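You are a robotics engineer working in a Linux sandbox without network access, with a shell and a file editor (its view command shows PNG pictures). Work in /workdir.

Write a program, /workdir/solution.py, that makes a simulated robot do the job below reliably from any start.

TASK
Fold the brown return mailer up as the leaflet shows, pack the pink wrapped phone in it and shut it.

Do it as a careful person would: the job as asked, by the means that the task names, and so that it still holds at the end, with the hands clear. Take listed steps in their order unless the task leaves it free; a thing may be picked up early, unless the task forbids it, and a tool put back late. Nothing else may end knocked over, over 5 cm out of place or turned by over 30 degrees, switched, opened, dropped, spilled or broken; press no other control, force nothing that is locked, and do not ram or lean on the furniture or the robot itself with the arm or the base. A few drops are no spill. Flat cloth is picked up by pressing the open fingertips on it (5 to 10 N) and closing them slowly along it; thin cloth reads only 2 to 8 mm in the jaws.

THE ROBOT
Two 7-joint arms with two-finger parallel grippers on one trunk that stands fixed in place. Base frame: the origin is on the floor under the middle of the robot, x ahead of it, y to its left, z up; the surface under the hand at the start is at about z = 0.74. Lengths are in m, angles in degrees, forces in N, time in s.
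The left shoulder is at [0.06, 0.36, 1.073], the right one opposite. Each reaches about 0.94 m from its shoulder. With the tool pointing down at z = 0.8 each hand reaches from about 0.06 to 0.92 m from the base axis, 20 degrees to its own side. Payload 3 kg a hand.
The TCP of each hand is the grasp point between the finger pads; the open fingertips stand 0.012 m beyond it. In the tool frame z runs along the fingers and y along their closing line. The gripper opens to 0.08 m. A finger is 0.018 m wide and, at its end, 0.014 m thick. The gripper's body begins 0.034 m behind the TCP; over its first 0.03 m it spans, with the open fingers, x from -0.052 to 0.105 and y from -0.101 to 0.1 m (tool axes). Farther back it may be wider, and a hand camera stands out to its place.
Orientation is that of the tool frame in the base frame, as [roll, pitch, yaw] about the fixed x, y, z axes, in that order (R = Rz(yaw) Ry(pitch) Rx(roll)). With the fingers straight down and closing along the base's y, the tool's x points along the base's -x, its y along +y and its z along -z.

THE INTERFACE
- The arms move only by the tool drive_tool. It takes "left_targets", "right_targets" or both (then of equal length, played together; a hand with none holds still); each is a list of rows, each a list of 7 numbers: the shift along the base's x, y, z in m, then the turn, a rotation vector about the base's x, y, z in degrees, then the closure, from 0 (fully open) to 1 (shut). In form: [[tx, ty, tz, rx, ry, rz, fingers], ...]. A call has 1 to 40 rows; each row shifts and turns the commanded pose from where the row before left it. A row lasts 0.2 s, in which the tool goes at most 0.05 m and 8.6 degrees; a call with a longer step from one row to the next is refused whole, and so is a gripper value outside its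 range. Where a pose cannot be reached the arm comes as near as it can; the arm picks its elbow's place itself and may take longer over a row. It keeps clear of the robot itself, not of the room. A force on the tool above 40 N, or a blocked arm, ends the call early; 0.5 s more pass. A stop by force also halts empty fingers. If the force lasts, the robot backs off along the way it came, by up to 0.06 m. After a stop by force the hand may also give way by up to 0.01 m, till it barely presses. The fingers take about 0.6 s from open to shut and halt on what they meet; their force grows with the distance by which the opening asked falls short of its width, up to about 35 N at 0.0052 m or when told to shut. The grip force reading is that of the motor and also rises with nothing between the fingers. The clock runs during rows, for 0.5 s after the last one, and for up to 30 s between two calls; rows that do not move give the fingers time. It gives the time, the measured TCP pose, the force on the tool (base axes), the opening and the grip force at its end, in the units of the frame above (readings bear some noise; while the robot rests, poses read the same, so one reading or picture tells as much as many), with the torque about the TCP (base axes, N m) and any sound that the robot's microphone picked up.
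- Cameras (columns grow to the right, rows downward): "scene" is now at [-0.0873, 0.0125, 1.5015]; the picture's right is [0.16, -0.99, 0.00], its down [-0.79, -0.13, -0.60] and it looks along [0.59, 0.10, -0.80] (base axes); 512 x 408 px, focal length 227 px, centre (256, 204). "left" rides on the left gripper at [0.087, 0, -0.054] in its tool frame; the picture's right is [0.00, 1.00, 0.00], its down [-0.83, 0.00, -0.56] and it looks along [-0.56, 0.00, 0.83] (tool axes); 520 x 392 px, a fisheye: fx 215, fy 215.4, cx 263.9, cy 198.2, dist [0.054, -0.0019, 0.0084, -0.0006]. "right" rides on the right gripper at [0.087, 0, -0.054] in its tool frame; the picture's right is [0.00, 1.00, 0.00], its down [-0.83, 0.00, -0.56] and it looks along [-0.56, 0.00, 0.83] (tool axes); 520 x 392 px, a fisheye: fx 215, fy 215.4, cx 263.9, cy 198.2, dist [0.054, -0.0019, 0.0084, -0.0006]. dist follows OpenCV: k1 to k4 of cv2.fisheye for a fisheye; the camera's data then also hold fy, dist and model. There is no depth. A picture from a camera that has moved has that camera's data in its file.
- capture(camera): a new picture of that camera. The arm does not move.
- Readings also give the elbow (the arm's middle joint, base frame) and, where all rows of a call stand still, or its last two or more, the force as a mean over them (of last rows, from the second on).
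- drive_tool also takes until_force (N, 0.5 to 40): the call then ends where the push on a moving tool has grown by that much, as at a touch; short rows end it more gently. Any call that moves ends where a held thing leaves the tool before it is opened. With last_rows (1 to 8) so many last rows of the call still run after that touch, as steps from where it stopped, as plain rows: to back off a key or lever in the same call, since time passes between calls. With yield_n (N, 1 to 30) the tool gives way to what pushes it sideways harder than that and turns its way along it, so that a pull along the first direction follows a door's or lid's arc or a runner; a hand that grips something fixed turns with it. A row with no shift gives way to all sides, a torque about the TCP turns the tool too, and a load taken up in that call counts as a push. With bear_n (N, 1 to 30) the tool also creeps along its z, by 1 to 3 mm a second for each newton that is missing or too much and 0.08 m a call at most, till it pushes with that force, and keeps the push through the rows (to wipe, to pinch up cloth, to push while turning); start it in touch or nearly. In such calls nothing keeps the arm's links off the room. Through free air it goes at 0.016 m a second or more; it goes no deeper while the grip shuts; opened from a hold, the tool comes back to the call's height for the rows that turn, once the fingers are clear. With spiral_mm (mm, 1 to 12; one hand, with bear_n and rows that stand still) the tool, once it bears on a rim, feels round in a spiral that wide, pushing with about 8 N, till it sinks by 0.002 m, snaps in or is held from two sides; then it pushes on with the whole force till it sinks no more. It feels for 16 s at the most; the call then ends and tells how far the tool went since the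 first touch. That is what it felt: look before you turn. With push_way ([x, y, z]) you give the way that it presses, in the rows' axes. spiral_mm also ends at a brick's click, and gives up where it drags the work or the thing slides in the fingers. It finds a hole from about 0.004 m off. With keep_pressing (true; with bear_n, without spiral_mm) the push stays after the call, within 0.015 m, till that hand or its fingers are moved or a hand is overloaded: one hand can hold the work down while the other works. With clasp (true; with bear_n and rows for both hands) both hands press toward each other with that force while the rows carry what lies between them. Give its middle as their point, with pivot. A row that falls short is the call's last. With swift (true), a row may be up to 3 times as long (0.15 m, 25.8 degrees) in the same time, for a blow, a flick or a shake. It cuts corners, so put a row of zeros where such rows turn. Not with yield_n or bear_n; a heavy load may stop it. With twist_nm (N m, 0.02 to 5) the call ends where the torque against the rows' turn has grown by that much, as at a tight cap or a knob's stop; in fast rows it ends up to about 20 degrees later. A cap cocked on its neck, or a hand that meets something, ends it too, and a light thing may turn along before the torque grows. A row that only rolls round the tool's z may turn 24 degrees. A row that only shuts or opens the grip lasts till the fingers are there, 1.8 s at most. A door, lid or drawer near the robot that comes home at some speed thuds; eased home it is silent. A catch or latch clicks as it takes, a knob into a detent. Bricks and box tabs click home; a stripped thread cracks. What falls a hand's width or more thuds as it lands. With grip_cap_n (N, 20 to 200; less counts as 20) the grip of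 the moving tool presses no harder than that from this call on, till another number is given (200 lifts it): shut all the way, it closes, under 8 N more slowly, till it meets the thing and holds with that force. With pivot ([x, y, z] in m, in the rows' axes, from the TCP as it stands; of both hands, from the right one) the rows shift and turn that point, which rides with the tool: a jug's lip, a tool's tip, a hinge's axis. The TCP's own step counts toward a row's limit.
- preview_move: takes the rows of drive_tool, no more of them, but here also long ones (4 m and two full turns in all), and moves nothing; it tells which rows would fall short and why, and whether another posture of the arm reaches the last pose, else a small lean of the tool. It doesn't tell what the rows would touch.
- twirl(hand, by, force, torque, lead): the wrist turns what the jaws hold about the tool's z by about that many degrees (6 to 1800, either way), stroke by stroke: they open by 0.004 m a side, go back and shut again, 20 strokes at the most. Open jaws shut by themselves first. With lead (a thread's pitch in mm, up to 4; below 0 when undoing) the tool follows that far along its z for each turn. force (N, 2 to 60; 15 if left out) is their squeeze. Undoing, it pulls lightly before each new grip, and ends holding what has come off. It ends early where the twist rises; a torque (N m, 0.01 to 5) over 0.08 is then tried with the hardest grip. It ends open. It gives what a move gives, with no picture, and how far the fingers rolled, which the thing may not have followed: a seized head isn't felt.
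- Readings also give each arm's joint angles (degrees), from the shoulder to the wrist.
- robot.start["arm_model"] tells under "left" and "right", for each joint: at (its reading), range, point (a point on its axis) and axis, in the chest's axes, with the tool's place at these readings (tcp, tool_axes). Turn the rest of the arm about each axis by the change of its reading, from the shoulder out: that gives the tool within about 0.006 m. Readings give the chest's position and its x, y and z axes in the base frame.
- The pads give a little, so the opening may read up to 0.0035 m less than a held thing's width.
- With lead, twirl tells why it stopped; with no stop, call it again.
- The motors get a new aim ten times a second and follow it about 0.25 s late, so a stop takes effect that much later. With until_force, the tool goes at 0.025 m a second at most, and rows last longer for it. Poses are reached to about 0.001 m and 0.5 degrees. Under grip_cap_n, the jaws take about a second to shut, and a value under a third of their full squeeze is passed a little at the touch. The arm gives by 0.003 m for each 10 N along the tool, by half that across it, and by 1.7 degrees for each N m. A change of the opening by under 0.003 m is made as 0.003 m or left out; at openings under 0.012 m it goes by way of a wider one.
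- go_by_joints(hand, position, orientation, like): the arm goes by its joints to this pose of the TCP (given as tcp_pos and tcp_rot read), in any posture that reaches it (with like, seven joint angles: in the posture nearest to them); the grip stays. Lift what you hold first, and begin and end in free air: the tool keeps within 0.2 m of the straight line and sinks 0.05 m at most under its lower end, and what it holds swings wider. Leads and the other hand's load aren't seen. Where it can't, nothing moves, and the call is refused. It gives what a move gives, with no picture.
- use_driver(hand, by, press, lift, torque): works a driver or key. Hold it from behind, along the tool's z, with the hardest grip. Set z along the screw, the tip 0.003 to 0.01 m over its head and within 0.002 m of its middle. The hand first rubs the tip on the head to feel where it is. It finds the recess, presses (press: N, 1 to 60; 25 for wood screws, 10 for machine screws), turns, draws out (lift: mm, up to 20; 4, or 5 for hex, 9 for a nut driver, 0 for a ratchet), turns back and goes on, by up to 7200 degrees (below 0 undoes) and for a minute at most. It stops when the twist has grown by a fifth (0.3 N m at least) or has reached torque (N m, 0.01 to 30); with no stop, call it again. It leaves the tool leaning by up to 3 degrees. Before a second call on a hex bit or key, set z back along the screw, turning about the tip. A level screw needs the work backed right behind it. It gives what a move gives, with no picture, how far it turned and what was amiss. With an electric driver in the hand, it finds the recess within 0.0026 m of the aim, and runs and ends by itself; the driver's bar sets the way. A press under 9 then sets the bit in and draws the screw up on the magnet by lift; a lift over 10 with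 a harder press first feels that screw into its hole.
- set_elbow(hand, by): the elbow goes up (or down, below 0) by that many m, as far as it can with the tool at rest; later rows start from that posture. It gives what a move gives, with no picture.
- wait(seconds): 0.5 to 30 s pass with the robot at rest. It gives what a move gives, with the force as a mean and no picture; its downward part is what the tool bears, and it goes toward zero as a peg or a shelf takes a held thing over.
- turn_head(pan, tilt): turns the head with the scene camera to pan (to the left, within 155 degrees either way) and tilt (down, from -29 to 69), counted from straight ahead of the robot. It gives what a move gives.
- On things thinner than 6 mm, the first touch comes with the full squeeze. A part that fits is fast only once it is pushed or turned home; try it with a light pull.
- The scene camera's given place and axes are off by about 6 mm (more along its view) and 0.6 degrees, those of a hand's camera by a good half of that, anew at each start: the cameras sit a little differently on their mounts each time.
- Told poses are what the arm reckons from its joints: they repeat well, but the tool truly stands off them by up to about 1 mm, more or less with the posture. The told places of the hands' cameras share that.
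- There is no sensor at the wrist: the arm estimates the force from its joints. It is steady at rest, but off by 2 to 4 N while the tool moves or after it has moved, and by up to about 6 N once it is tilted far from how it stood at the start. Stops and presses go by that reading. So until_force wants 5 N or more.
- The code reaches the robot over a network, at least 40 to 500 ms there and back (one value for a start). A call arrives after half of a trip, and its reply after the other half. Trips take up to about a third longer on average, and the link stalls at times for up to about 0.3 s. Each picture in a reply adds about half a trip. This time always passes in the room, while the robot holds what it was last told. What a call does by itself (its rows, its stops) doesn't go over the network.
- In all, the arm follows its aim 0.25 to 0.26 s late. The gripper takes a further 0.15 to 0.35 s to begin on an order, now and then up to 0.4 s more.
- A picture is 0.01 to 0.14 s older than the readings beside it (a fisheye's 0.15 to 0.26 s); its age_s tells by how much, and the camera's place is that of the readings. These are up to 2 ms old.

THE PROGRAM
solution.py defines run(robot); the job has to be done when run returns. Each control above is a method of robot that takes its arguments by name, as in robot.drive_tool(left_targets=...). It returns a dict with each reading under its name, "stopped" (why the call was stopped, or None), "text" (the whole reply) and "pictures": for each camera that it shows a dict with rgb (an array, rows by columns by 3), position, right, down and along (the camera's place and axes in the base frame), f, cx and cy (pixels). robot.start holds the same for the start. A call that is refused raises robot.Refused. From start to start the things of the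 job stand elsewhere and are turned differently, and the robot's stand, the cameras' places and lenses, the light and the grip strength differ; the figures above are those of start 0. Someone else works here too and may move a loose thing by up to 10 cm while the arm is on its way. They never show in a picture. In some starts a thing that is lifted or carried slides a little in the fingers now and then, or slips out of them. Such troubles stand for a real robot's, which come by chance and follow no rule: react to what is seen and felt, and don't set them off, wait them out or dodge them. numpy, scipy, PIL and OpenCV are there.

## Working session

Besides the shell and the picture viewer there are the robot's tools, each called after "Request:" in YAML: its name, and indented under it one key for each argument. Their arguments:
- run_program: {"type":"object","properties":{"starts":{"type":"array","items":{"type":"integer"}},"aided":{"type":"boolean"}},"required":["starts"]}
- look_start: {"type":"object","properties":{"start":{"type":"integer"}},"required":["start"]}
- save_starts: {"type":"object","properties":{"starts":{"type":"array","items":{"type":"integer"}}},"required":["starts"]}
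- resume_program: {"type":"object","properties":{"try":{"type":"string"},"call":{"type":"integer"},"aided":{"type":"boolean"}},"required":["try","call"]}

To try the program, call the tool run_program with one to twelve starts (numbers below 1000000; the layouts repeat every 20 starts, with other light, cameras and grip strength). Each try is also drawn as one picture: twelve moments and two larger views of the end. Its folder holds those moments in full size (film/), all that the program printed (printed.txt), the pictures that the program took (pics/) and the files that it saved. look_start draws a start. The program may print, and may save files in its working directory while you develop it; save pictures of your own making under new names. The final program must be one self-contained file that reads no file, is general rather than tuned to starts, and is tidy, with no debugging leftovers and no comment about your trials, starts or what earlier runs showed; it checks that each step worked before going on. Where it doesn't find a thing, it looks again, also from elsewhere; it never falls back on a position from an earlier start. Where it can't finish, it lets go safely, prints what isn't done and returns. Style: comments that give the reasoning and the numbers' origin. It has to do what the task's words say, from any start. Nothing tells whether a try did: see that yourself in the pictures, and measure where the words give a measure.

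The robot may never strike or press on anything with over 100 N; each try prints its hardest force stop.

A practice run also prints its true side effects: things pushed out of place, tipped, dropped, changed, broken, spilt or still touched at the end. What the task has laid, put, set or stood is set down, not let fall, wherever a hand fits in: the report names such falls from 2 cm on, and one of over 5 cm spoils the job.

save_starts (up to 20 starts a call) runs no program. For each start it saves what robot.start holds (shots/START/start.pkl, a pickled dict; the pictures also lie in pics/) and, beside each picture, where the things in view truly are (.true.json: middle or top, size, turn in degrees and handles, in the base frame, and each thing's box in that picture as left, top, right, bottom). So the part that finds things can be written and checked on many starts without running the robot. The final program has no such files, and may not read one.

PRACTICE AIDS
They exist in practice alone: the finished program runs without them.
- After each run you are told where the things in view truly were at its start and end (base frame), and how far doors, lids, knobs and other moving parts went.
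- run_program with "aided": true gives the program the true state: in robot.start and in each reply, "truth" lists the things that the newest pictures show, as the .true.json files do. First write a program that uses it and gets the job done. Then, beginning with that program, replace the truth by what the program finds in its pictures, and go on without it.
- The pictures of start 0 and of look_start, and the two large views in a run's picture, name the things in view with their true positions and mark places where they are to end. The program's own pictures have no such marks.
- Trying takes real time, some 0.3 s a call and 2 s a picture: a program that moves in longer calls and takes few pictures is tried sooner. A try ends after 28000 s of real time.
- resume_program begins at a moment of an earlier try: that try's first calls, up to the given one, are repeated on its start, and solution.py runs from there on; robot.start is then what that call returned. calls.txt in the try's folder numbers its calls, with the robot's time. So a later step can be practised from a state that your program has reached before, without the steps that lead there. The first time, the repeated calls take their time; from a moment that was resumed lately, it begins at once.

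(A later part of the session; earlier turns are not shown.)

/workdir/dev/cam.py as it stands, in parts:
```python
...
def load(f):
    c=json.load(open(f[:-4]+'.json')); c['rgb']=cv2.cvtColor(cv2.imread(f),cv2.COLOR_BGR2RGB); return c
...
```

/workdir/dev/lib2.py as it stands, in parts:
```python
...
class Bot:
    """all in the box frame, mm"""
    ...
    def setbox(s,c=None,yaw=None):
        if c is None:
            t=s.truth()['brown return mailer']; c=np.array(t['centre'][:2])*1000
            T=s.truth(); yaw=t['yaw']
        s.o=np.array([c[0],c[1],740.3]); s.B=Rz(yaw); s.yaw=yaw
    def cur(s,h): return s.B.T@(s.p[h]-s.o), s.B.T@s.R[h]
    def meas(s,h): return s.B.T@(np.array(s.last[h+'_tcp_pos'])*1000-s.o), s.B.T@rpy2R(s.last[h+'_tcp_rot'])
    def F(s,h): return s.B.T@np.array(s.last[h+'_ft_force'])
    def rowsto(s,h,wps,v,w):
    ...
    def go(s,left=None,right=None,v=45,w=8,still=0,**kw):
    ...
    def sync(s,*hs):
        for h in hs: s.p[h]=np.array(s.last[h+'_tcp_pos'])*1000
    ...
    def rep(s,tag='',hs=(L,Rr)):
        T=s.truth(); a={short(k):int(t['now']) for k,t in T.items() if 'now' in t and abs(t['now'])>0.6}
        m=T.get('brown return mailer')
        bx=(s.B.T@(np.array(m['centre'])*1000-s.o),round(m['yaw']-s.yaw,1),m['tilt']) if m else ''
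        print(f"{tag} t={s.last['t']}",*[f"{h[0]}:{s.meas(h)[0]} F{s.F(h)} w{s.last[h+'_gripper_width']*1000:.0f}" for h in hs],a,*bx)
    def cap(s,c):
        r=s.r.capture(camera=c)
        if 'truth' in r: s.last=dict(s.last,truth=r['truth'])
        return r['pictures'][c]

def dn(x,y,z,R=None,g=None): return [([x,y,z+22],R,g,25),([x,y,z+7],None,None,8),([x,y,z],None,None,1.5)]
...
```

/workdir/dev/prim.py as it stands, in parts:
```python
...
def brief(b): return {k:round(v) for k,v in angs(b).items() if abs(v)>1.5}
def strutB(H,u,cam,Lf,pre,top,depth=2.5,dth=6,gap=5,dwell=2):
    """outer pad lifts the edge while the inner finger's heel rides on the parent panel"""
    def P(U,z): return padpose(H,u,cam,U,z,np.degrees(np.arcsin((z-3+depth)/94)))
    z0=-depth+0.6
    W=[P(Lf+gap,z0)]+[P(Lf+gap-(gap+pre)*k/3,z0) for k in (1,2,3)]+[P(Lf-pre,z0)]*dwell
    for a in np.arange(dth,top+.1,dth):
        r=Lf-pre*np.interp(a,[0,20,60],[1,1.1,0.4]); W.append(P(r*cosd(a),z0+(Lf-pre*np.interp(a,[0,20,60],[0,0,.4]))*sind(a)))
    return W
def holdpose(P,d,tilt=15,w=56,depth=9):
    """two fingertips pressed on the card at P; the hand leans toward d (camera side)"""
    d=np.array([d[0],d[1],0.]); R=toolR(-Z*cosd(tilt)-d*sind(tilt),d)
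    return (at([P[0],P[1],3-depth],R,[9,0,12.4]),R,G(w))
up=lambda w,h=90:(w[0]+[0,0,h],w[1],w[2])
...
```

View /workdir/start0/pics/000_scene.png

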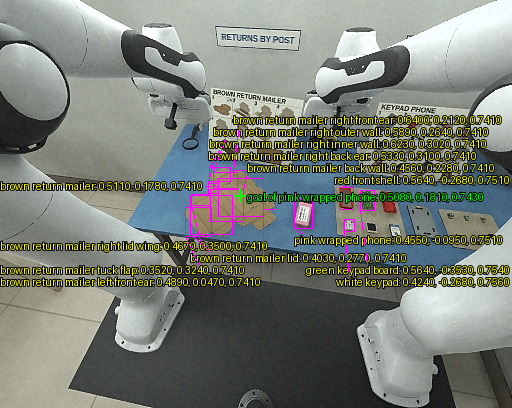

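```bash
cd /workdir; ls runs/028_start16 runs/028_start16/*/; python3 -c "
import json
t=json.load(open('shots/16/pics/000_scene.true.json'))
for x in t: print(x)
" ; ls shots/16/pics; cat dev/cam.py; cat tmp/m.py
```

```text
runs/028_start16:
calls.txt
film
film.png
pics
printed.txt
solution.py

runs/028_start16/film/:
00_0s.png
01_0s.png
02_7s.png
03_7s.png
04_13s.png
05_13s.png
06_20s.png
07_20s.png
08_26s.png
09_26s.png
10_28s.png
11_28s.png

runs/028_start16/pics/:
000_left.json
000_left.png
000_right.json
000_right.png
000_scene.json
000_scene.png
002_left.json
002_left.png
005_right.json
005_right.png
012_left.json
012_left.png
015_left.json
015_left.png
time_s
things
000_left.json
000_left.png
000_left.true.json
000_right.json
000_right.png
000_right.true.json
000_scene.json
000_scene.png
000_scene.true.json
import numpy as np, cv2, json
def load(f):
    c=json.load(open(f[:-4]+'.json')); c['rgb']=cv2.cvtColor(cv2.imread(f),cv2.COLOR_BGR2RGB); return c
def project(c,P):
    P=np.asarray(P,float); d=P-np.asarray(c['position'])
    x=d@np.asarray(c['right']); y=d@np.asarray(c['down']); z=d@np.asarray(c['along'])
    if c.get('model')=='fisheye':
        r=np.hypot(x,y); th=np.arctan2(r,z); k=c['dist']; t2=th*th
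        td=th*(1+t2*(k[0]+t2*(k[1]+t2*(k[2]+t2*k[3])))); s=td/np.maximum(r,1e-9)
        return np.stack([c['f']*x*s+c['cx'],c['fy']*y*s+c['cy']],-1)
    return np.stack([c['f']*x/z+c['cx'],c['f']*y/z+c['cy']],-1)
def ortho(c,o,yaw,xr,yr,res,z):
    a=np.radians(yaw); ex=np.array([np.cos(a),np.sin(a),0]); ey=np.array([-np.sin(a),np.cos(a),0])
    X,Y=np.meshgrid(np.arange(xr[0],xr[1],res),np.arange(yr[1],yr[0],-res))
    P=np.array([o[0],o[1],z])+X[...,None]*ex+Y[...,None]*ey
    uv=project(c,P).astype(np.float32)
    return cv2.remap(c['rgb'],uv[...,0],uv[...,1],cv2.INTER_CUBIC)
import sys, cv2, numpy as np
# usage: m.py out cols scale rot files...
out,cols,sc,rot=sys.argv[1],int(sys.argv[2]),float(sys.argv[3]),int(sys.argv[4])
ims=[]
for f in sys.argv[5:]:
    im=cv2.imread(f)
    if rot: im=cv2.rotate(im,cv2.ROTATE_180)
    im=cv2.resize(im,None,fx=sc,fy=sc,interpolation=cv2.INTER_CUBIC if sc>1 else cv2.INTER_AREA)
    cv2.putText(im,f.split('/')[-1][:-4],(3,14),0,0.5,(0,255,255),1)
    ims.append(im)
H=max(i.shape[0] for i in ims); W=max(i.shape[1] for i in ims)
ims=[cv2.copyMakeBorder(i,0,H-i.shape[0],0,W-i.shape[1],0) for i in ims]
while len(ims)%cols: ims.append(np.zeros_like(ims[0]))
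cv2.imwrite(out,np.vstack([np.hstack(ims[r:r+cols]) for r in range(0,len(ims),cols)]))
```

View /workdir/runs/028_start16/film.png

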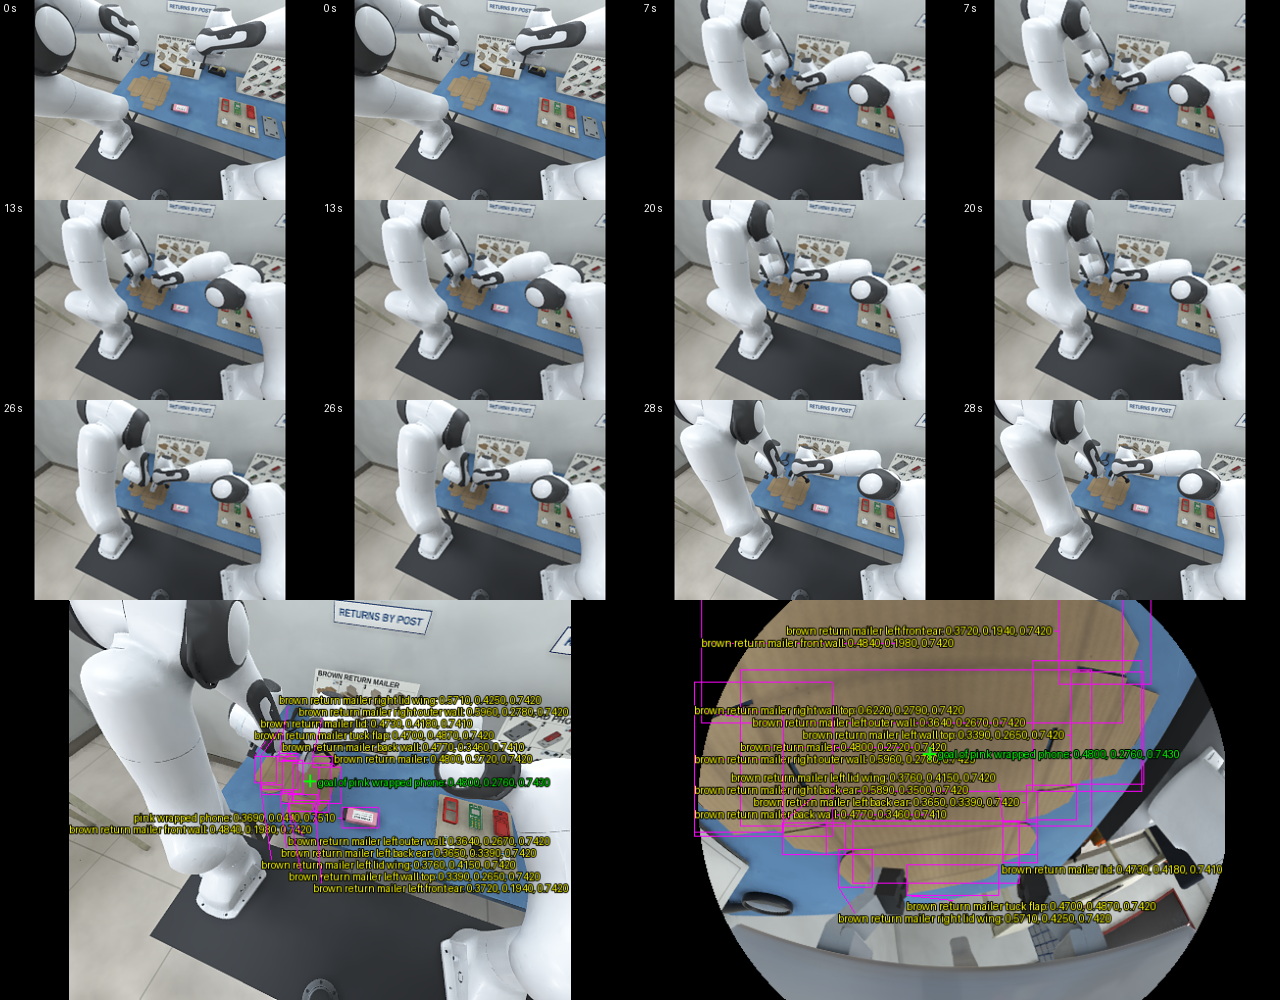

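```bash
cd /workdir; ls runs/002_start6/pics runs/003_start19/pics runs/004_start19/pics | head -80; python3 -c "
import json
t=json.load(open('shots/16/pics/000_scene.true.json'))
for x in t['things']: print(x)
" | cut -c1-330
```

```text
runs/002_start6/pics:
000_left.json
000_left.png
000_right.json
000_right.png
000_scene.json
000_scene.png
002_left.json
002_left.png
004_left.json
004_left.png
006_left.json
006_left.png
009_left.json
009_left.png
011_left.json
011_left.png
013_left.json
013_left.png
015_left.json
015_left.png
018_left.json
018_left.png
021_left.json
021_left.png
024_left.json
024_left.png
026_left.json
026_left.png
028_left.json
028_left.png
031_left.json
031_left.png
033_left.json
033_left.png

runs/003_start19/pics:
000_left.json
000_left.png
000_right.json
000_right.png
000_scene.json
000_scene.png
004_left.json
004_left.png
006_left.json
006_left.png
010_left.json
010_left.png
012_left.json
012_left.png
015_left.json
015_left.png
017_left.json
017_left.png
020_left.json
020_left.png

runs/004_start19/pics:
000_left.json
000_left.png
000_right.json
000_right.png
000_scene.json
000_scene.png
002_scene.json
002_scene.png
003_left.json
003_left.png
013_left.json
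013_left.png
015_left.json
015_left.png
017_left.json
017_left.png
020_left.json
020_left.png
022_left.json
022_left.png
025_left.json
{'name': 'brown return mailer', 'centre': [0.476, 0.27, 0.741], 'size': [0.186, 0.103, 0.003], 'yaw': 1.0, 'tilt': 0, 'foot_top_z': [0.74, 0.743], 'box': [228, 165, 267, 205]}
{'name': 'pink wrapped phone', 'centre': [0.369, 0.044, 0.751], 'size': [0.126, 0.056, 0.022], 'yaw': 97.0, 'tilt': 0, 'foot_top_z': [0.74, 0.762], 'box': [278, 211, 315, 232]}
{'name': 'brown return mailer inside', 'top': [0.476, 0.274, 0.743], 'size': [0.142, 0.076], 'yaw': 1.0}
{'name': 'brown return mailer tuck flap', 'centre': [0.471, 0.486, 0.741], 'handles': [[0.471, 0.497, 0.741]], 'moves': 'turns', 'axis': [1.0, 0.02, 0.0], 'pivot': [0.472, 0.466, 0.741], 'now': -0.0, 'shut_open': [90.0, 0.0], 'box': [189, 159, 212, 186]}
{'name': 'brown return mailer lid', 'centre': [0.473, 0.417, 0.741], 'moves': 'turns', 'axis': [1.0, 0.02, 0.0], 'pivot': [0.474, 0.367, 0.741], 'now': -0.0, 'shut_open': [90.0, 0.0], 'box': [195, 159, 234, 194]}
{'name': 'brown return mailer left lid wing', 'centre': [0.375, 0.416, 0.741], 'handles': [[0.362, 0.427, 0.741]], 'moves': 'turns', 'axis': [-0.02, 1.0, 0.0], 'pivot': [0.391, 0.413, 0.741], 'now': 0.0, 'shut_open': [90.0, 0.0], 'box': [195, 188, 217, 198]}
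{'name': 'brown return mailer back wall', 'centre': [0.475, 0.344, 0.741], 'moves': 'turns', 'axis': [1.0, 0.02, 0.0], 'pivot': [0.475, 0.322, 0.741], 'now': -0.0, 'shut_open': [90.0, 0.0], 'box': [217, 163, 244, 198]}
{'name': 'brown return mailer right lid wing', 'centre': [0.57, 0.421, 0.741], 'handles': [[0.582, 0.432, 0.741]], 'moves': 'turns', 'axis': [0.02, -1.0, 0.0], 'pivot': [0.555, 0.417, 0.741], 'now': 0.0, 'shut_open': [90.0, 0.0], 'box': [214, 155, 233, 164]}
{'name': 'brown return mailer left back ear', 'centre': [0.363, 0.34, 0.741], 'handles': [[0.345, 0.336, 0.741]], 'moves': 'turns', 'axis': [-0.02, 1.0, 0.0], 'pivot': [0.385, 0.343, 0.741], 'now': 0.0, 'shut_open': [90.0, 0.0], 'box': [216, 195, 227, 207]}
{'name': 'brown return mailer right back ear', 'centre': [0.586, 0.346, 0.741], 'handles': [[0.604, 0.342, 0.741]], 'moves': 'turns', 'axis': [0.02, -1.0, 0.0], 'pivot': [0.564, 0.347, 0.741], 'now': 0.0, 'shut_open': [90.0, 0.0], 'box': [235, 157, 247, 165]}
{'name': 'brown return mailer left outer wall', 'centre': [0.36, 0.267, 0.741], 'moves': 'turns', 'axis': [-0.02, 1.0, 0.0], 'pivot': [0.383, 0.268, 0.741], 'now': -0.0, 'shut_open': [90.0, 0.0], 'box': [222, 198, 253, 215]}
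{'name': 'brown return mailer left wall top', 'centre': [0.335, 0.267, 0.741], 'moves': 'turns', 'axis': [-0.02, 1.0, 0.0], 'pivot': [0.338, 0.267, 0.741], 'now': 0.0, 'shut_open': [90.0, 0.0], 'box': [223, 208, 248, 216]}
{'name': 'brown return mailer front wall', 'centre': [0.478, 0.197, 0.741], 'moves': 'turns', 'axis': [-1.0, -0.02, 0.0], 'pivot': [0.478, 0.219, 0.741], 'now': 0.0, 'shut_open': [90.0, 0.0], 'box': [253, 171, 277, 208]}
{'name': 'brown return mailer right front ear', 'centre': [0.59, 0.2, 0.741], 'handles': [[0.607, 0.205, 0.741]], 'moves': 'turns', 'axis': [0.02, -1.0, 0.0], 'pivot': [0.568, 0.198, 0.741], 'now': -0.0, 'shut_open': [90.0, 0.0], 'box': [268, 164, 278, 174]}
{'name': 'brown return mailer left inner wall', 'centre': [0.31, 0.266, 0.741], 'handles': [[0.295, 0.266, 0.741]], 'moves': 'turns', 'axis': [-0.02, 1.0, 0.0], 'pivot': [0.331, 0.267, 0.741], 'now': 0.0, 'shut_open': [90.0, 0.0], 'box': [219, 209, 247, 226]}
{'name': 'brown return mailer right outer wall', 'centre': [0.592, 0.273, 0.741], 'moves': 'turns', 'axis': [0.02, -1.0, 0.0], 'pivot': [0.57, 0.273, 0.741], 'now': -0.0, 'shut_open': [90.0, 0.0], 'box': [244, 158, 271, 171]}
```

```bash
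cd /workdir; cat > dev/e20.py <<'E'
def run(robot):
    b=Bot(robot); b.setbox()
    mover,holder,A,Hd,pre=(Rr,L,([25,-51.4],[0,-1],[-1,0,0],44),([25,150],[0,1]),12)
    W=strutB(*A,pre,60); Hp=holdpose(*Hd,depth=11)
    b.go(**{mover:[up(W[0])],holder:[up(Hp)]}); b.cap('left'); b.setbox(); b.sync(L,Rr)
    b.go(**{mover:dn(*W[0][0]),holder:dn(*(Hp[0]+[0,0,8]))+[(Hp[0],None,None,3)]}); b.cap(mover); b.rep('down')
    b.go(**{mover:W[1:11]}); b.rep('30'); print(b.last['text']); print(b.cur(mover)[0])
    b.go(**{mover:W[11:]}); b.rep('60'); print(b.last['text']); print(b.cur(mover)[0])
E
cat dev/lib2.py dev/prim.py dev/e20.py > solution.py; for r in 011 012 013 014 015 016; do echo == $r; cut -c1-150 runs/${r}_start5/printed.txt | head -40; done
```

```text
== 011
down t=7.0 l:[-54.5 -60.8  15.5] F[ 1.3  2.6 -3.2] w80 r:[69.6 -0.3 17. ] F[ 3.2  0.4 10. ] w0 {} [0.  0.  0.7] 0.0 0
load 20 t=11.0 l:[-54.4 -51.9  29.8] F[ 1.2  1.8 -1.5] w80 {} [-0.8  1.8  0.7] -1.0 0
    torque [0.1, 0.15, -0.02]
   release t=12.6 l:[-55.  -60.6  30.1] F[ 1.4  0.3 -0.8] w80 {} [-0.8  1.8  0.7] -1.0 0
   later t=17.1 l:[-55.  -60.6  30.1] F[ 1.4  0.3 -0.8] w80 {} [-0.8  1.8  0.7] -1.0 0
load 40 t=22.3 l:[-54.6 -45.6  41.9] F[-0.3 -0.1 -1.6] w80 {} [-0.8  1.8  0.7] -1.0 0
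    torque [-0.21, 0.06, -0.19]
   release t=24.1 l:[-54.5 -60.1  42.8] F[ 2.7  2.  -2.6] w80 {} [-0.8  1.8  0.7] -1.0 0
   later t=28.5 l:[-54.5 -60.1  42.8] F[ 2.8  1.9 -2.6] w80 {} [-0.8  1.8  0.7] -1.0 0
load 60 t=35.0 l:[-54.4 -34.6  52. ] F[-0.1 -0.  -0.9] w80 {} [-0.8  1.8  0.7] -1.0 0
    torque [-0.18, 0.0, -0.06]
   release t=37.4 l:[-54.6 -60.8  51.4] F[ 0.8  1.4 -2. ] w80 {} [-0.8  1.8  0.7] -1.0 0
   later t=41.8 l:[-54.6 -60.7  51.4] F[ 0.8  1.4 -1.9] w80 {} [-0.8  1.8  0.7] -1.0 0
load 80 t=49.4 l:[-54.9 -21.7  57.1] F[ 1.3  1.  -2.1] w80 {} [-0.8  1.8  0.7] -1.0 0
    torque [-0.21, 0.19, -0.06]
   release t=52.4 l:[-55.2 -61.2  56.7] F[ 0.2  2.3 -1.4] w80 {} [-0.8  1.8  0.7] -1.0 0
   later t=56.8 l:[-55.2 -61.2  56.6] F[ 0.3  2.2 -1.3] w80 {} [-0.8  1.8  0.7] -1.0 0
load 100 t=65.6 l:[-55.4  -8.4  53. ] F[1.3 1.4 0.3] w80 {} [-0.8  1.8  0.7] -1.0 0
    torque [-0.07, 0.05, -0.13]
   release t=69.0 l:[-54.9 -53.3  52.6] F[ 1.8  0.8 -2.2] w80 {} [-0.8  1.8  0.7] -1.0 0
   later t=73.4 l:[-54.9 -53.4  52.5] F[ 1.8  0.8 -2.3] w80 {} [-0.8  1.8  0.7] -1.0 0
load 120 t=83.1 l:[-55.5   3.9  48.5] F[ 1.8 -0.6 -2.9] w80 {} [-0.8  1.8  0.7] -1.0 0
    torque [-0.05, -0.29, 0.02]
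   release t=86.5 l:[-55.  -41.5  48.4] F[ 0.9  0.8 -1.1] w80 {} [-0.8  1.8  0.7] -1.0 0
   later t=90.9 l:[-55.1 -41.5  48.4] F[ 0.8  0.9 -1.1] w80 {} [-0.8  1.8  0.7] -1.0 0
load 140 t=101.5 l:[-55.8  14.   40.5] F[ 1.3  0.9 -1.4] w80 {} [-0.8  1.8  0.7] -1.0 0
    torque [0.12, 0.03, -0.12]
   release t=104.9 l:[-55.8 -32.1  40.1] F[ 1.1  0.6 -0.1] w80 {} [-0.8  1.8  0.7] -1.0 0
   later t=109.3 l:[-55.7 -32.   40.1] F[ 1.1  0.6 -0.1] w80 {} [-0.8  1.8  0.7] -1.0 0
== 012
down t=6.8 l:[ -27.6 -109.    13.1] F[ 0.9  2.2 -2.4] w0 r:[-29.1  41.4  17.3] F[ 5.2 -0.8 13.8] w0 {} [0.  0.  0.7] 0.0 0
touch t=9.4 l:[ -27.9 -104.3   12.4] F[-1.7 -2.9 -2.4] w0 {} [-0.4  0.9  1.7] 0.0 0
load 20 t=11.7 l:[ -27.5 -100.9   27.4] F[ 1.4  0.6 -2.5] w0 {'fwall': 1} [-0.4  0.9  0.7] 0.0 0
    torque [0.05, 0.11, -0.21]
   release t=13.3 l:[ -27.3 -108.8   27.6] F[ 0.6  0.7 -0.1] w0 {'fwall': 1} [-1.3  0.5  0.7] 0.0 0
touch t=15.6 l:[ -27.9 -104.2   13.3] F[-0.2 -1.9  0.7] w0 {'fwall': 0} [-1.3  0.5  0.7] 0.0 0
load 40 t=18.6 l:[-27.5 -94.   40.2] F[-0.4  0.9 -1.3] w0 {'fwall': 1} [-1.3  0.5  0.7] 0.0 0
    torque [-0.21, 0.13, -0.14]
   release t=20.4 l:[ -27.7 -108.5   40.9] F[ 2.6 -1.8 -1.5] w0 {'fwall': 1} [-1.3  0.5  0.7] 0.0 0
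== 013
down t=5.7 l:[-100.6  -66.4   15.6] F[ 0.5  2.3 -0.5] w80 r:[66.7 -0.2 16.9] F[ 2.8 -0.7  9.9] w68 {} [0.  0.  0.7] 0.0 0
touch t=8.0 l:[-96.6 -67.2  15.4] F[-4.2  0.7 -3.1] w80 {} [0.  0.  0.7] 0.0 0
load 20 t=10.2 l:[-92.9 -66.6  30.1] F[1.  0.2 0.1] w80 r:[66.9  0.  16.9] F[ 2.8 -0.4 10.2] w68 {'Lfear': 2} [0.  0.  0.7] 0.0 0
   release t=11.6 l:[-100.6  -66.3   30.2] F[ 2.3 -0.2 -1.4] w80 r:[66.8  0.  16.9] F[ 2.8 -0.4 10.2] w68 {'Lfear': 2} [0.  0.  0.7] 0.0 0
touch t=13.9 l:[-96.6 -67.   16.8] F[-4.2 -0.1  0.2] w80 {'Lfear': 2} [0.  0.  0.7] 1.0 0
load 40 t=16.9 l:[-86.9 -66.8  44. ] F[-3.2 -1.6  0.3] w80 r:[67.  -0.  16.9] F[ 3.6 -0.2 10.5] w68 {'Lfear': 38} [0.  0.  0.7] 1.0 0
   release t=18.7 l:[-100.2  -66.8   43.5] F[ 0.1  0.6 -0.7] w80 r:[66.8  0.  16.9] F[ 2.7 -0.4 10.2] w68 {'Lfear': 14} [0.  0.  0.7] 0.0 0
touch t=21.1 l:[-95.2 -66.8  23.7] F[-3.6 -2.6 -0.3] w80 {'Lfear': 15} [0.  0.  0.7] 1.0 0
load 60 t=24.5 l:[-74.2 -66.7  50.6] F[ 2.2  0.8 -2. ] w80 r:[66.8  0.  16.9] F[ 3.1 -0.3 10.3] w68 {'Lfear': 60} [0.  0.  0.7] 1.0 0
   release t=26.9 l:[-100.9  -66.5   50.7] F[ 2.6 -0.2 -1.6] w80 r:[66.8  0.  16.9] F[ 2.7 -0.4 10.2] w68 {'Lfear': 28} [0.  0.  0.7] 1.0 0
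touch t=29.1 l:[-91.8 -67.1  33.6] F[-0.5 -1.1 -1.3] w80 {'Lfear': 29} [0.  0.  0.7] 1.0 0
load 80 t=32.9 l:[-60.3 -66.7  56.4] F[-0.  -0.7 -2.3] w80 r:[66.7  0.1 16.9] F[ 2.5 -0.5 10. ] w68 {'Lfear': 78} [0.  0.  0.7] 1.0 0
   release t=36.1 l:[-100.7  -66.9   56.8] F[-1.  -0.7 -4.3] w80 r:[66.7  0.1 16.9] F[ 2.4 -0.2 10. ] w68 {'Lfear': 38} [0.  0.  0.7] 0.0 0
touch t=38.3 l:[-87.4 -66.3  40.5] F[-0.3  0.4  0.1] w80 {'Lfear': 39} [0.  0.  0.7] 0.0 0
load 100 t=42.5 l:[-45.7 -67.4  53.2] F[ 1.1  2.1 -2.1] w80 r:[66.6  0.  16.9] F[ 2.  -0.1 10. ] w68 {'Lfear': 98} [0.  0.  0.7] 0.0 0
   release t=46.0 l:[-91.2 -67.   53.2] F[ 0.4  0.5 -2.7] w80 r:[66.6  0.  16.9] F[ 2.2 -0.3  9.9] w68 {'Lfear': 49} [0.  0.  0.7] 0.0 0
touch t=48.0 l:[-81.3 -67.4  45.9] F[-0.2 -0.4 -1.3] w80 {'Lfear': 49} [0.  0.  0.7] 0.0 0
load 120 t=52.6 l:[-33.6 -66.8  49.7] F[-0.5  2.1 -0.6] w80 r:[66.5  0.1 16.9] F[ 2.  -0.3 10. ] w68 {'Lfear': 118} [0.  0.  0.7] 0.0 0
   release t=56.0 l:[-79.1 -67.6  49.5] F[ 0.3  1.2 -2.1] w80 r:[66.5  0.1 16.9] F[ 1.8 -0.3 10. ] w68 {'Lfear': 60} [0.  0.  0.7] 0.0 0
touch t=58.0 l:[-75.  -67.2  51.1] F[-1.1  1.6 -3.3] w80 {'Lfear': 60} [0.  0.  0.7] 0.0 0
load 140 t=63.0 l:[-25.5 -66.6  43.3] F[-9.4 -3.4  3.6] w80 r:[67.3 -0.  17.1] F[6.4 2.  9.7] w68 {'Lfear': 134} [ 0.4 -0.9  0.7] 1.0 0
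   release t=66.4 l:[-69.2 -67.2  41.2] F[ 1.3  0.8 -0.5] w80 r:[66.7 -0.2 16.9] F[3.3 0.5 8.6] w68 {'Lfear': 70} [0.  0.  0.7] 0.0 0
later t=66.4 l:[-69.2 -67.2  41.2] F[ 1.3  0.8 -0.5] w80 {'Lfear': 70} [0.  0.  0.7] 0.0 0
== 014
s t=47.2 l:[-91.3 -66.5  52.8] F[ 0.6  0.2 -2. ] w80 r:[150.1  -0.9  95.4] F[ 0.1  0.5 -2. ] w68 {'Lfear': 49} [ 0.4 -0.9  0.7] 0.0 0
load 120 0 t=51.5 l:[-33.1 -66.5  49.9] F[-0.3 -0.3 -1.3] w80 {'Lfear': 49} [16.8  3.9  1.7] 5.0 0
   release t=55.1 l:[-76.4 -66.7  44.3] F[-0.4 -0.3 -0.5] w80 {'Lfear': 49} [16.8  3.9  1.7] 5.0 0
load 120 0 t=58.5 l:[-33.7 -66.1  49.9] F[-0.3  0.3  0.2] w80 {'Lfear': 49} [16.8  3.9  1.7] 5.0 0
   release t=62.2 l:[-76.4 -66.3  43.7] F[-0.5  1.2 -0.7] w80 {'Lfear': 49} [16.8  3.9  1.7] 5.0 0
load 120 15 t=82.0 l:[-33.3 -66.6  50. ] F[ 0.7  1.1 -0.4] w80 {'Lfear': 49} [16.8  3.9  1.7] 5.0 0
   release t=85.6 l:[-76.4 -66.3  44.8] F[ 1.8  0.2 -0.2] w80 {'Lfear': 49} [16.8  3.9  1.7] 5.0 0
load 135 0 t=89.4 l:[-24.9 -66.4  44.4] F[ 0.6 -1.2 -2. ] w80 {'Lfear': 48} [16.8  3.9  1.7] 5.0 0
   release t=93.4 l:[-75.6 -66.3  43.9] F[ 1.1 -0.2  0.8] w80 {'Lfear': 48} [16.8  3.9  1.7] 5.0 0
load 150 0 t=97.8 l:[-18.5 -66.1  37.1] F[-0.1  1.3 -1.7] w80 {'Lfear': 48} [16.8  3.9  1.7] 5.0 0
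   release t=102.4 l:[-76.  -66.3  44.2] F[-1.3  0.8 -1.9] w80 {'Lfear': 48} [16.8  3.9  1.7] 5.0 0
load 165 0 t=107.3 l:[-14.8 -66.   27.3] F[3.5 0.4 0.1] w80 {'Lfear': 48} [16.8  3.9  1.7] 5.0 0
   release t=112.3 l:[-76.1 -66.5  44.2] F[ 0.5  1.8 -0.6] w80 {'Lfear': 48} [16.8  3.9  1.7] 5.0 0
load 174 0 t=117.5 l:[-12.9 -66.5  21.6] F[-1.4 -0.1 -0.8] w80 {'Lfear': 48} [16.8  3.9  1.7] 5.0 0
   release t=122.9 l:[-76.1 -66.4  44.1] F[ 2.1  0.9 -1.4] w80 {'Lfear': 48} [16.8  3.9  1.7] 5.0 0
== 015
s t=49.0 l:[-91.  -66.7  53.1] F[ 1.   0.7 -2.4] w80 r:[159.8  -0.5  16.5] F[ 4.4 -0.4 22.7] w68 {'Lfear': 49} [0.  0.  1.7] 0.0 0
load 120 0 t=53.3 l:[-33.3 -66.2  50.1] F[-0.9  1.   0.9] w80 {'Lfear': 118} [0.  0.  1.7] 0.0 0
   release t=56.9 l:[-76.8 -66.3  44.7] F[-0.7 -0.2 -2. ] w80 {'Lfear': 60} [0.  0.  1.7] 0.0 0
load 120 0 t=60.3 l:[-33.6 -66.5  50. ] F[-1.4 -0.9 -1.9] w80 {'Lfear': 117} [0.  0.  1.7] 0.0 0
   release t=63.9 l:[-76.5 -66.8  44.3] F[ 0.1 -1.2 -1.8] w80 {'Lfear': 64} [0.  0.  1.7] 0.0 0
load 120 15 t=83.7 l:[-33.9 -66.8  50. ] F[ 0.9  0.4 -1.2] w80 {'Lfear': 117} [0.  0.  1.7] 1.0 0
   release t=87.3 l:[-76.4 -66.4  44.1] F[ 0.5  0.5 -0.1] w80 {'Lfear': 69} [0.  0.  1.7] 1.0 0
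load 135 0 t=91.2 l:[-25.1 -66.3  44.4] F[ 0.8 -1.6 -1.3] w80 {'Lfear': 132} [0.  0.  1.7] 1.0 0
   release t=95.2 l:[-76.  -67.   44.1] F[ 0.4  0.4 -1.4] w80 {'Lfear': 73} [0.  0.  1.7] 1.0 0
load 150 0 t=99.6 l:[-18.6 -65.8  36.5] F[ 1.4 -0.4 -0.1] w80 {'Lfear': 148} [0.  0.  1.7] 1.0 0
   release t=104.2 l:[-76.1 -66.3  44.4] F[-0.6 -0.4 -2.4] w80 {'Lfear': 80} [0.  0.  1.7] 1.0 0
load 165 0 t=109.0 l:[-14.3 -66.2  27.8] F[ 1.   0.7 -0.4] w80 {'Lfear': 163} [0.  0.  1.7] 1.0 0
   release t=114.0 l:[-76.2 -66.4  44.5] F[ 0.6  1.2 -0.7] w80 {'Lfear': 89} [0.  0.  1.7] 1.0 0
load 174 0 t=119.4 l:[-13.  -66.4  22.1] F[2.  2.7 1.9] w80 {'Lfear': 172} [0.  0.  1.7] 1.0 0
   release t=124.8 l:[-76.2 -66.6  44.1] F[-0.3  0.3  0.1] w80 {'Lfear': 95} [0.  0.  1.7] 1.0 0
== 016
down t=7.0 l:[-62.4 -61.3  14.9] F[ 1.4  1.9 -2.3] w80 r:[62.6  0.1 16.7] F[ 3.7  1.9 16.9] w72 {} [0.  0.  0.7] 0.0 0
touch t=8.7 l:[-62.9 -56.6  15.3] F[ 0.6 -0.1 -1.8] w80 r:[62.6  0.1 16.7] F[ 3.4  1.9 16.6] w72 {} [0.  0.  0.7] 0.0 0
load 8 t=9.9 l:[-62.9 -54.8  21.2] F[ 1.2  0.6 -0.8] w80 r:[62.5  0.1 16.8] F[ 3.5  2.  16.7] w72 {'fwall': 1} [0.  0.  0.7] 0.0 0
load 20 t=11.3 l:[-62.9 -53.7  29.4] F[ 1.6  0.3 -2.2] w80 r:[62.5  0.2 16.8] F[ 3.   2.1 16.4] w72 {'fwall': 1} [0.  0.  0.7] 0.0 0
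load 40 t=13.2 l:[-62.4 -46.2  43. ] F[ 0.9 -0.3  0.1] w80 r:[62.5  0.2 16.8] F[ 3.1  2.2 16.2] w72 {'fwall': 1} [0.  0.  0.7] 0.0 0
load 90 t=16.4 l:[-63.  -13.8  58.2] F[ 1.1 -1.  -1.5] w80 r:[62.4  0.2 16.8] F[ 3.7  1.9 17.2] w72 {'fwall': 1} [0.  0.  0.7] 0.0 0
```

Request:
run_program:
  starts: [16]
  aided: true

```text
start 16: the program ran to its end; ended at 11 s after 6 calls; force stops 0; side effects: return box is still touched; return box front is still touched; return box lid is still touched; picture: runs/029_start16/film.png
truly, at the start (base frame, m): brown return mailer middle [0.476, 0.27, 0.741], turned 1.0 degrees; pink wrapped phone middle [0.369, 0.044, 0.751], turned 97.0 degrees; brown return mailer inside top [0.476, 0.274, 0.743], turned 1.0 degrees; brown return mailer tuck flap middle [0.471, 0.486, 0.741], turned to -0.0 degrees (shut 90.0, open 0.0); brown return mailer lid middle [0.473, 0.417, 0.741], turned to -0.0 degrees (shut 90.0, open 0.0); brown return mailer left lid wing middle [0.375, 0.416, 0.741], turned to 0.0 degrees (shut 90.0, open 0.0); brown return mailer back wall middle [0.475, 0.344, 0.741], turned to -0.0 degrees (shut 90.0, open 0.0); brown return mailer right lid wing middle [0.57, 0.421, 0.741], turned to 0.0 degrees (shut 90.0, open 0.0); brown return mailer left back ear middle [0.363, 0.34, 0.741], turned to 0.0 degrees (shut 90.0, open 0.0); brown return mailer right back ear middle [0.586, 0.346, 0.741], turned to 0.0 degrees (shut 90.0, open 0.0); brown return mailer left outer wall middle [0.36, 0.267, 0.741], turned to -0.0 degrees (shut 90.0, open 0.0); brown return mailer left wall top middle [0.335, 0.267, 0.741], turned to 0.0 degrees (shut 90.0, open 0.0); brown return mailer front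 wall middle [0.478, 0.197, 0.741], turned to 0.0 degrees (shut 90.0, open 0.0); brown return mailer right front ear middle [0.59, 0.2, 0.741], turned to -0.0 degrees (shut 90.0, open 0.0); brown return mailer left inner wall middle [0.31, 0.266, 0.741], turned to 0.0 degrees (shut 90.0, open 0.0); brown return mailer right outer wall middle [0.592, 0.273, 0.741], turned to -0.0 degrees (shut 90.0, open 0.0)
truly, at the end (base frame, m): brown return mailer middle [0.479, 0.276, 0.742], turned 2.0 degrees; pink wrapped phone middle [0.369, 0.044, 0.751], turned 97.0 degrees; brown return mailer inside top [0.479, 0.28, 0.743], turned 2.0 degrees; brown return mailer lid middle [0.475, 0.423, 0.741], turned to 0.0 degrees (shut 90.0, open 0.0); brown return mailer front wall middle [0.481, 0.203, 0.747], turned to 13.1 degrees (shut 90.0, open 0.0); brown return mailer right lid wing middle [0.573, 0.427, 0.742], turned to 0.1 degrees (shut 90.0, open 0.0); brown return mailer back wall middle [0.477, 0.35, 0.741], turned to 0.1 degrees (shut 90.0, open 0.0); brown return mailer tuck flap middle [0.473, 0.491, 0.741], turned to 0.1 degrees (shut 90.0, open 0.0); brown return mailer right front ear middle [0.593, 0.207, 0.747], turned to 0.0 degrees (shut 90.0, open 0.0); brown return mailer right outer wall middle [0.595, 0.279, 0.742], turned to 0.0 degrees (shut 90.0, open 0.0); brown return mailer right back ear middle [0.589, 0.352, 0.742], turned to 0.1 degrees (shut 90.0, open 0.0); brown return mailer left lid wing middle [0.377, 0.421, 0.742], turned to 0.1 degrees (shut 90.0, open 0.0); brown return mailer right wall top middle [0.621, 0.28, 0.742], turned to -0.0 degrees (shut 90.0, open 0.0); brown return mailer left front ear middle [0.369, 0.201, 0.747],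 turned to -0.0 degrees (shut 90.0, open 0.0); brown return mailer left outer wall middle [0.363, 0.273, 0.742], turned to 0.0 degrees (shut 90.0, open 0.0); brown return mailer right inner wall middle [0.646, 0.281, 0.742], turned to -0.0 degrees (shut 90.0, open 0.0)
truly, parts that move: brown return mailer tuck flap turns from 90 (shut) to 0 (open) degrees: -0 at the start, -0 to 0.1 on the way, 0.1 at the end; brown return mailer lid turns from 90 (shut) to 0 (open) degrees: -0 at the start, -0 to -0 on the way, 0 at the end; brown return mailer left lid wing turns from 90 (shut) to 0 (open) degrees: 0 at the start, 0 to 0.1 on the way, 0.1 at the end; brown return mailer back wall turns from 90 (shut) to 0 (open) degrees: -0 at the start, -0 to 0.1 on the way, 0.1 at the end; brown return mailer right lid wing turns from 90 (shut) to 0 (open) degrees: 0 at the start, 0 to 0.1 on the way, 0.1 at the end; brown return mailer left back ear turns from 90 (shut) to 0 (open) degrees: 0 at the start, 0 to 0 on the way, 0 at the end; brown return mailer right back ear turns from 90 (shut) to 0 (open) degrees: 0 at the start, 0 to 0.1 on the way, 0.1 at the end; brown return mailer left outer wall turns from 90 (shut) to 0 (open) degrees: -0 at the start, -0 to -0 on the way, 0 at the end
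down t=6.5 l:[ 25.4 145.   17.1] F[-8.7 -2.6 27.7] w56 r:[ 25.2 -60.1  13.6] F[-0.4  1.3  3.3] w80 {} [0.  0.  1.7] 0.0 0
30 t=9.4 l:[ 27.6 150.   17.3] F[-1.   7.8 24.5] w56 r:[ 28.8 -47.6  19.4] F[ -0.7 -18.5   5.8] w80 {'fwall': 13} [3.1 5.9 1.7] 1.0 0
t: 9.4
left_tcp_pos: [0.501, 0.4205, 0.7576]
left_tcp_rot: [179.8, 14.3, 91.3]
left_ft_force: [-1.1, 7.8, 24.5]
left_wrist_torque: [0.24, 0.25, 0.08]
left_gripper_width: 0.056
left_grasp_force: 0.1
left_joint angles: [-6.6, 25.0, -0.6, 140.4, 43.6, 21.4, -137.5]
left_elbow: [0.267, 0.3849, 1.3241]
right_tcp_pos: [0.5056, 0.2229, 0.7597]
right_tcp_rot: [-174.5, 0.2, -179.2]
right_ft_force: [-0.4, -18.5, 5.8]
right_wrist_torque: [0.39, 0.04, 0.15]
right_gripper_width: 0.08
right_grasp_force: 0.1
right_joint angles: [50.3, 60.6, 4.3, 69.6, -9.1, 54.5, 57.4]
right_elbow: [0.2571, -0.1131, 1.1561]
right joints allow a turn about the tool's z of: [70.0, -280.0]
chest position: [-0.0007, -0.0009, 1.073]
chest axes: [[1.0, 0.0, 0.0006], [0.0, 1.0, 0.0007], [-0.0006, -0.0007, 1.0]]
head pan, tilt: [19.8, 55.1]
[ 25.  -38.2  23.6]
60 t=11.1 l:[ 27.6 150.   17.3] F[-1.   7.8 24.5] w56 r:[ 28.8 -47.6  19.4] F[ -0.6 -18.5   5.8] w80 {'fwall': 13} [3.1 5.9 1.7] 1.0 0
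t: 11.1
left_tcp_pos: [0.501, 0.4205, 0.7576]
left_tcp_rot: [179.8, 14.3, 91.3]
left_ft_force: [-1.1, 7.8, 24.5]
left_wrist_torque: [0.24, 0.24, 0.08]
left_gripper_width: 0.056
left_grasp_force: 0.1
left_joint angles: [-6.6, 25.0, -0.6, 140.4, 43.6, 21.4, -137.5]
left_elbow: [0.267, 0.3849, 1.3241]
right_tcp_pos: [0.5056, 0.2229, 0.7597]
right_tcp_rot: [-174.4, 0.2, -179.2]
right_ft_force: [-0.3, -18.5, 5.8]
right_wrist_torque: [0.39, 0.03, 0.13]
right_gripper_width: 0.08
right_grasp_force: 0.1
right_joint angles: [50.3, 60.6, 4.3, 69.6, -9.1, 54.5, 57.4]
right_elbow: [0.2571, -0.1131, 1.1561]
right joints allow a turn about the tool's z of: [70.0, 0.0]
chest position: [-0.0007, -0.0009, 1.073]
chest axes: [[1.0, 0.0, 0.0006], [0.0, 1.0, 0.0007], [-0.0006, -0.0007, 1.0]]
head pan, tilt: [19.8, 55.1]
[ 25.  -29.2  30.3]
```

```bash
cd /workdir; cat > dev/e21.py <<'E'
def run(robot):
    b=Bot(robot); b.setbox([476,270],1.0)
    mover,holder,A,Hd,pre=(Rr,L,([25,-51.4],[0,-1],[-1,0,0],44),([25,150],[0,1]),12)
    W=strutB(*A,pre,60)
    rows,_=b.rowsto(mover,W[1:],45,8)
    print(np.array(rows)*[1000,1000,1000,1,1,1,1])
    r=robot.preview_move(right_targets=rows); print(r['text']); print([k for k in r])
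    for i in range(1,len(W)):
        b.go(**{mover:W[i:i+1]}); print(i,b.cur(mover)[0],b.meas(mover)[0],b.last['right_tcp_rot'],b.F(mover),brief(b),[l for l in b.last['text'].split('\n') if 'allow' in l])
E
cat dev/lib2.py dev/prim.py dev/e21.py > solution.py
```

```text
(no output)
```

Request:
resume_program:
  try: "029_start16"
  call: 4
  aided: true

```text
start 16: the program ran to its end; ended at 20 s after 16 calls; force stops 0; side effects: return box is still touched; return box front is still touched; return box lid is still touched; picture: runs/030_start16/film.png
truly, at the start (base frame, m): brown return mailer middle [0.476, 0.27, 0.741], turned 1.0 degrees; pink wrapped phone middle [0.369, 0.044, 0.751], turned 97.0 degrees; brown return mailer inside top [0.476, 0.274, 0.743], turned 1.0 degrees; brown return mailer tuck flap middle [0.471, 0.486, 0.741], turned to -0.0 degrees (shut 90.0, open 0.0); brown return mailer lid middle [0.473, 0.417, 0.741], turned to -0.0 degrees (shut 90.0, open 0.0); brown return mailer left lid wing middle [0.375, 0.416, 0.741], turned to 0.0 degrees (shut 90.0, open 0.0); brown return mailer back wall middle [0.475, 0.344, 0.741], turned to -0.0 degrees (shut 90.0, open 0.0); brown return mailer right lid wing middle [0.57, 0.421, 0.741], turned to 0.0 degrees (shut 90.0, open 0.0); brown return mailer left back ear middle [0.363, 0.34, 0.741], turned to 0.0 degrees (shut 90.0, open 0.0); brown return mailer right back ear middle [0.586, 0.346, 0.741], turned to 0.0 degrees (shut 90.0, open 0.0); brown return mailer left outer wall middle [0.36, 0.267, 0.741], turned to -0.0 degrees (shut 90.0, open 0.0); brown return mailer left wall top middle [0.335, 0.267, 0.741], turned to 0.0 degrees (shut 90.0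, open 0.0); brown return mailer front wall middle [0.478, 0.197, 0.741], turned to 0.0 degrees (shut 90.0, open 0.0); brown return mailer right front ear middle [0.59, 0.2, 0.741], turned to -0.0 degrees (shut 90.0, open 0.0); brown return mailer left inner wall middle [0.31, 0.266, 0.741], turned to 0.0 degrees (shut 90.0, open 0.0); brown return mailer right outer wall middle [0.592, 0.273, 0.741], turned to -0.0 degrees (shut 90.0, open 0.0)
truly, at the end (base frame, m): brown return mailer middle [0.479, 0.276, 0.741], turned 2.0 degrees; pink wrapped phone middle [0.369, 0.044, 0.751], turned 97.0 degrees; brown return mailer inside top [0.479, 0.28, 0.743], turned 2.0 degrees; brown return mailer lid middle [0.475, 0.422, 0.741], turned to 0.0 degrees (shut 90.0, open 0.0); brown return mailer front wall middle [0.481, 0.203, 0.747], turned to 13.2 degrees (shut 90.0, open 0.0); brown return mailer right lid wing middle [0.572, 0.427, 0.742], turned to 0.1 degrees (shut 90.0, open 0.0); brown return mailer back wall middle [0.477, 0.35, 0.741], turned to -0.0 degrees (shut 90.0, open 0.0); brown return mailer tuck flap middle [0.473, 0.491, 0.741], turned to 0.1 degrees (shut 90.0, open 0.0); brown return mailer right front ear middle [0.593, 0.207, 0.746], turned to 0.0 degrees (shut 90.0, open 0.0); brown return mailer right outer wall middle [0.595, 0.279, 0.742], turned to 0.0 degrees (shut 90.0, open 0.0); brown return mailer right back ear middle [0.589, 0.352, 0.742], turned to 0.1 degrees (shut 90.0, open 0.0); brown return mailer left lid wing middle [0.377, 0.421, 0.742], turned to 0.1 degrees (shut 90.0, open 0.0); brown return mailer right wall top middle [0.621, 0.28, 0.742], turned to -0.0 degrees (shut 90.0, open 0.0); brown return mailer left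 front ear middle [0.369, 0.201, 0.746], turned to -0.0 degrees (shut 90.0, open 0.0); brown return mailer right inner wall middle [0.646, 0.281, 0.742], turned to -0.0 degrees (shut 90.0, open 0.0); brown return mailer left outer wall middle [0.363, 0.273, 0.742], turned to 0.0 degrees (shut 90.0, open 0.0)
truly, parts that move: brown return mailer tuck flap turns from 90 (shut) to 0 (open) degrees: -0 at the start, -0 to 0.1 on the way, 0.1 at the end; brown return mailer lid turns from 90 (shut) to 0 (open) degrees: -0 at the start, -0 to -0 on the way, 0 at the end; brown return mailer left lid wing turns from 90 (shut) to 0 (open) degrees: 0 at the start, 0 to 0.1 on the way, 0.1 at the end; brown return mailer back wall turns from 90 (shut) to 0 (open) degrees: -0 at the start, -0 to -0 on the way, -0 at the end; brown return mailer right lid wing turns from 90 (shut) to 0 (open) degrees: 0 at the start, 0 to 0.1 on the way, 0.1 at the end; brown return mailer left back ear turns from 90 (shut) to 0 (open) degrees: 0 at the start, 0 to 0 on the way, 0 at the end; brown return mailer right back ear turns from 90 (shut) to 0 (open) degrees: 0 at the start, 0 to 0.1 on the way, 0.1 at the end; brown return mailer left outer wall turns from 90 (shut) to 0 (open) degrees: -0 at the start, -0 to -0 on the way, 0 at the end
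pped', 'text', 'every row is in reach', 'truth', 'pictures']
1 [ 25.  -55.1  11.5] [ 25.9 -56.7  13.8] [178.3, -0.1, -178.7] [-0.4 -5.9  8.1] {} ["right joints allow a turn about the tool's z of: [80.0, -280.0]"]
2 [ 25.  -49.4  11.5] [ 27.7 -54.3  13.7] [178.4, -0.1, -178.7] [ -2.5 -13.5  10.6] {} ["right joints allow a turn about the tool's z of: [80.0, -280.0]"]
3 [ 25.  -43.7  11.5] [ 28.9 -51.1  13.7] [178.5, -0.2, -178.7] [ -1.3 -19.8  12. ] {} ["right joints allow a turn about the tool's z of: [80.0, -280.0]"]
4 [ 25.  -43.7  11.5] [ 28.9 -51.1  13.7] [178.6, -0.1, -178.7] [ -1.6 -20.1  11.7] {} ["right joints allow a turn about the tool's z of: [80.0, -280.0]"]
5 [ 25.  -43.7  11.5] [ 28.9 -51.1  13.7] [178.6, -0.1, -178.7] [ -1.2 -20.   11.5] {} ["right joints allow a turn about the tool's z of: [80.0, -280.0]"]
6 [ 25.  -42.6  14.2] [ 28.9 -50.1  16. ] [-178.8, -0.3, -178.7] [ -1.5 -19.6  10.8] {'fwall': 5} ["right joints allow a turn about the tool's z of: [80.0, -280.0]"]
7 [ 25.  -41.2  16.7] [ 29.3 -48.8  17.8] [-176.1, -0.4, -178.7] [ -0.8 -21.3  10.7] {'fwall': 10} ["right joints allow a turn about the tool's z of: [70.0, -280.0]"]
8 [ 25.  -39.6  19.2] [ 29.4 -47.7  19. ] [-174.5, 0.1, -178.7] [  1.3 -19.2   9.2] {'fwall': 13} ["right joints allow a turn about the tool's z of: [70.0, -280.0]"]
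9 [ 25.  -38.8  21.5] [ 29.4 -47.7  19. ] [-174.5, 0.1, -178.7] [  1.3 -19.2   9. ] {'fwall': 13} ["right joints allow a turn about the tool's z of: [70.0, -280.0]"]
10 [ 25.  -38.2  23.6] [ 29.4 -47.6  19. ] [-174.5, 0.1, -178.7] [  1.4 -19.    9. ] {'fwall': 13} ["right joints allow a turn about the tool's z of: [70.0, -280.0]"]
11 [ 25.  -37.2  25.4] [ 29.4 -47.6  19. ] [-174.5, 0.1, -178.7] [  1.3 -18.9   8.9] {'fwall': 13} ["right joints allow a turn about the tool's z of: [70.0, -280.0]"]
12 [ 25.  -35.9  27. ] [ 29.3 -47.6  19. ] [-174.5, 0.1, -178.7] [  1.3 -18.8   9. ] {'fwall': 13} ["right joints allow a turn about the tool's z of: [70.0, -280.0]"]
13 [ 25.  -34.1  28.3] [ 29.3 -47.6  19. ] [-174.5, 0.1, -178.7] [  1.5 -19.1   8.8] {'fwall': 13} ["right joints allow a turn about the tool's z of: [70.0, -280.0]"]
14 [ 25.  -31.8  29.4] [ 29.3 -47.6  19. ] [-174.5, 0.1, -178.7] [  1.4 -18.8   9. ] {'fwall': 13} ["right joints allow a turn about the tool's z of: [70.0, -280.0]"]
15 [ 25.  -29.2  30.3] [ 29.3 -47.6  19. ] [-174.5, 0.1, -178.7] [  1.3 -18.8   8.9] {'fwall': 13} ["right joints allow a turn about the tool's z of: [70.0, -280.0]"]
```

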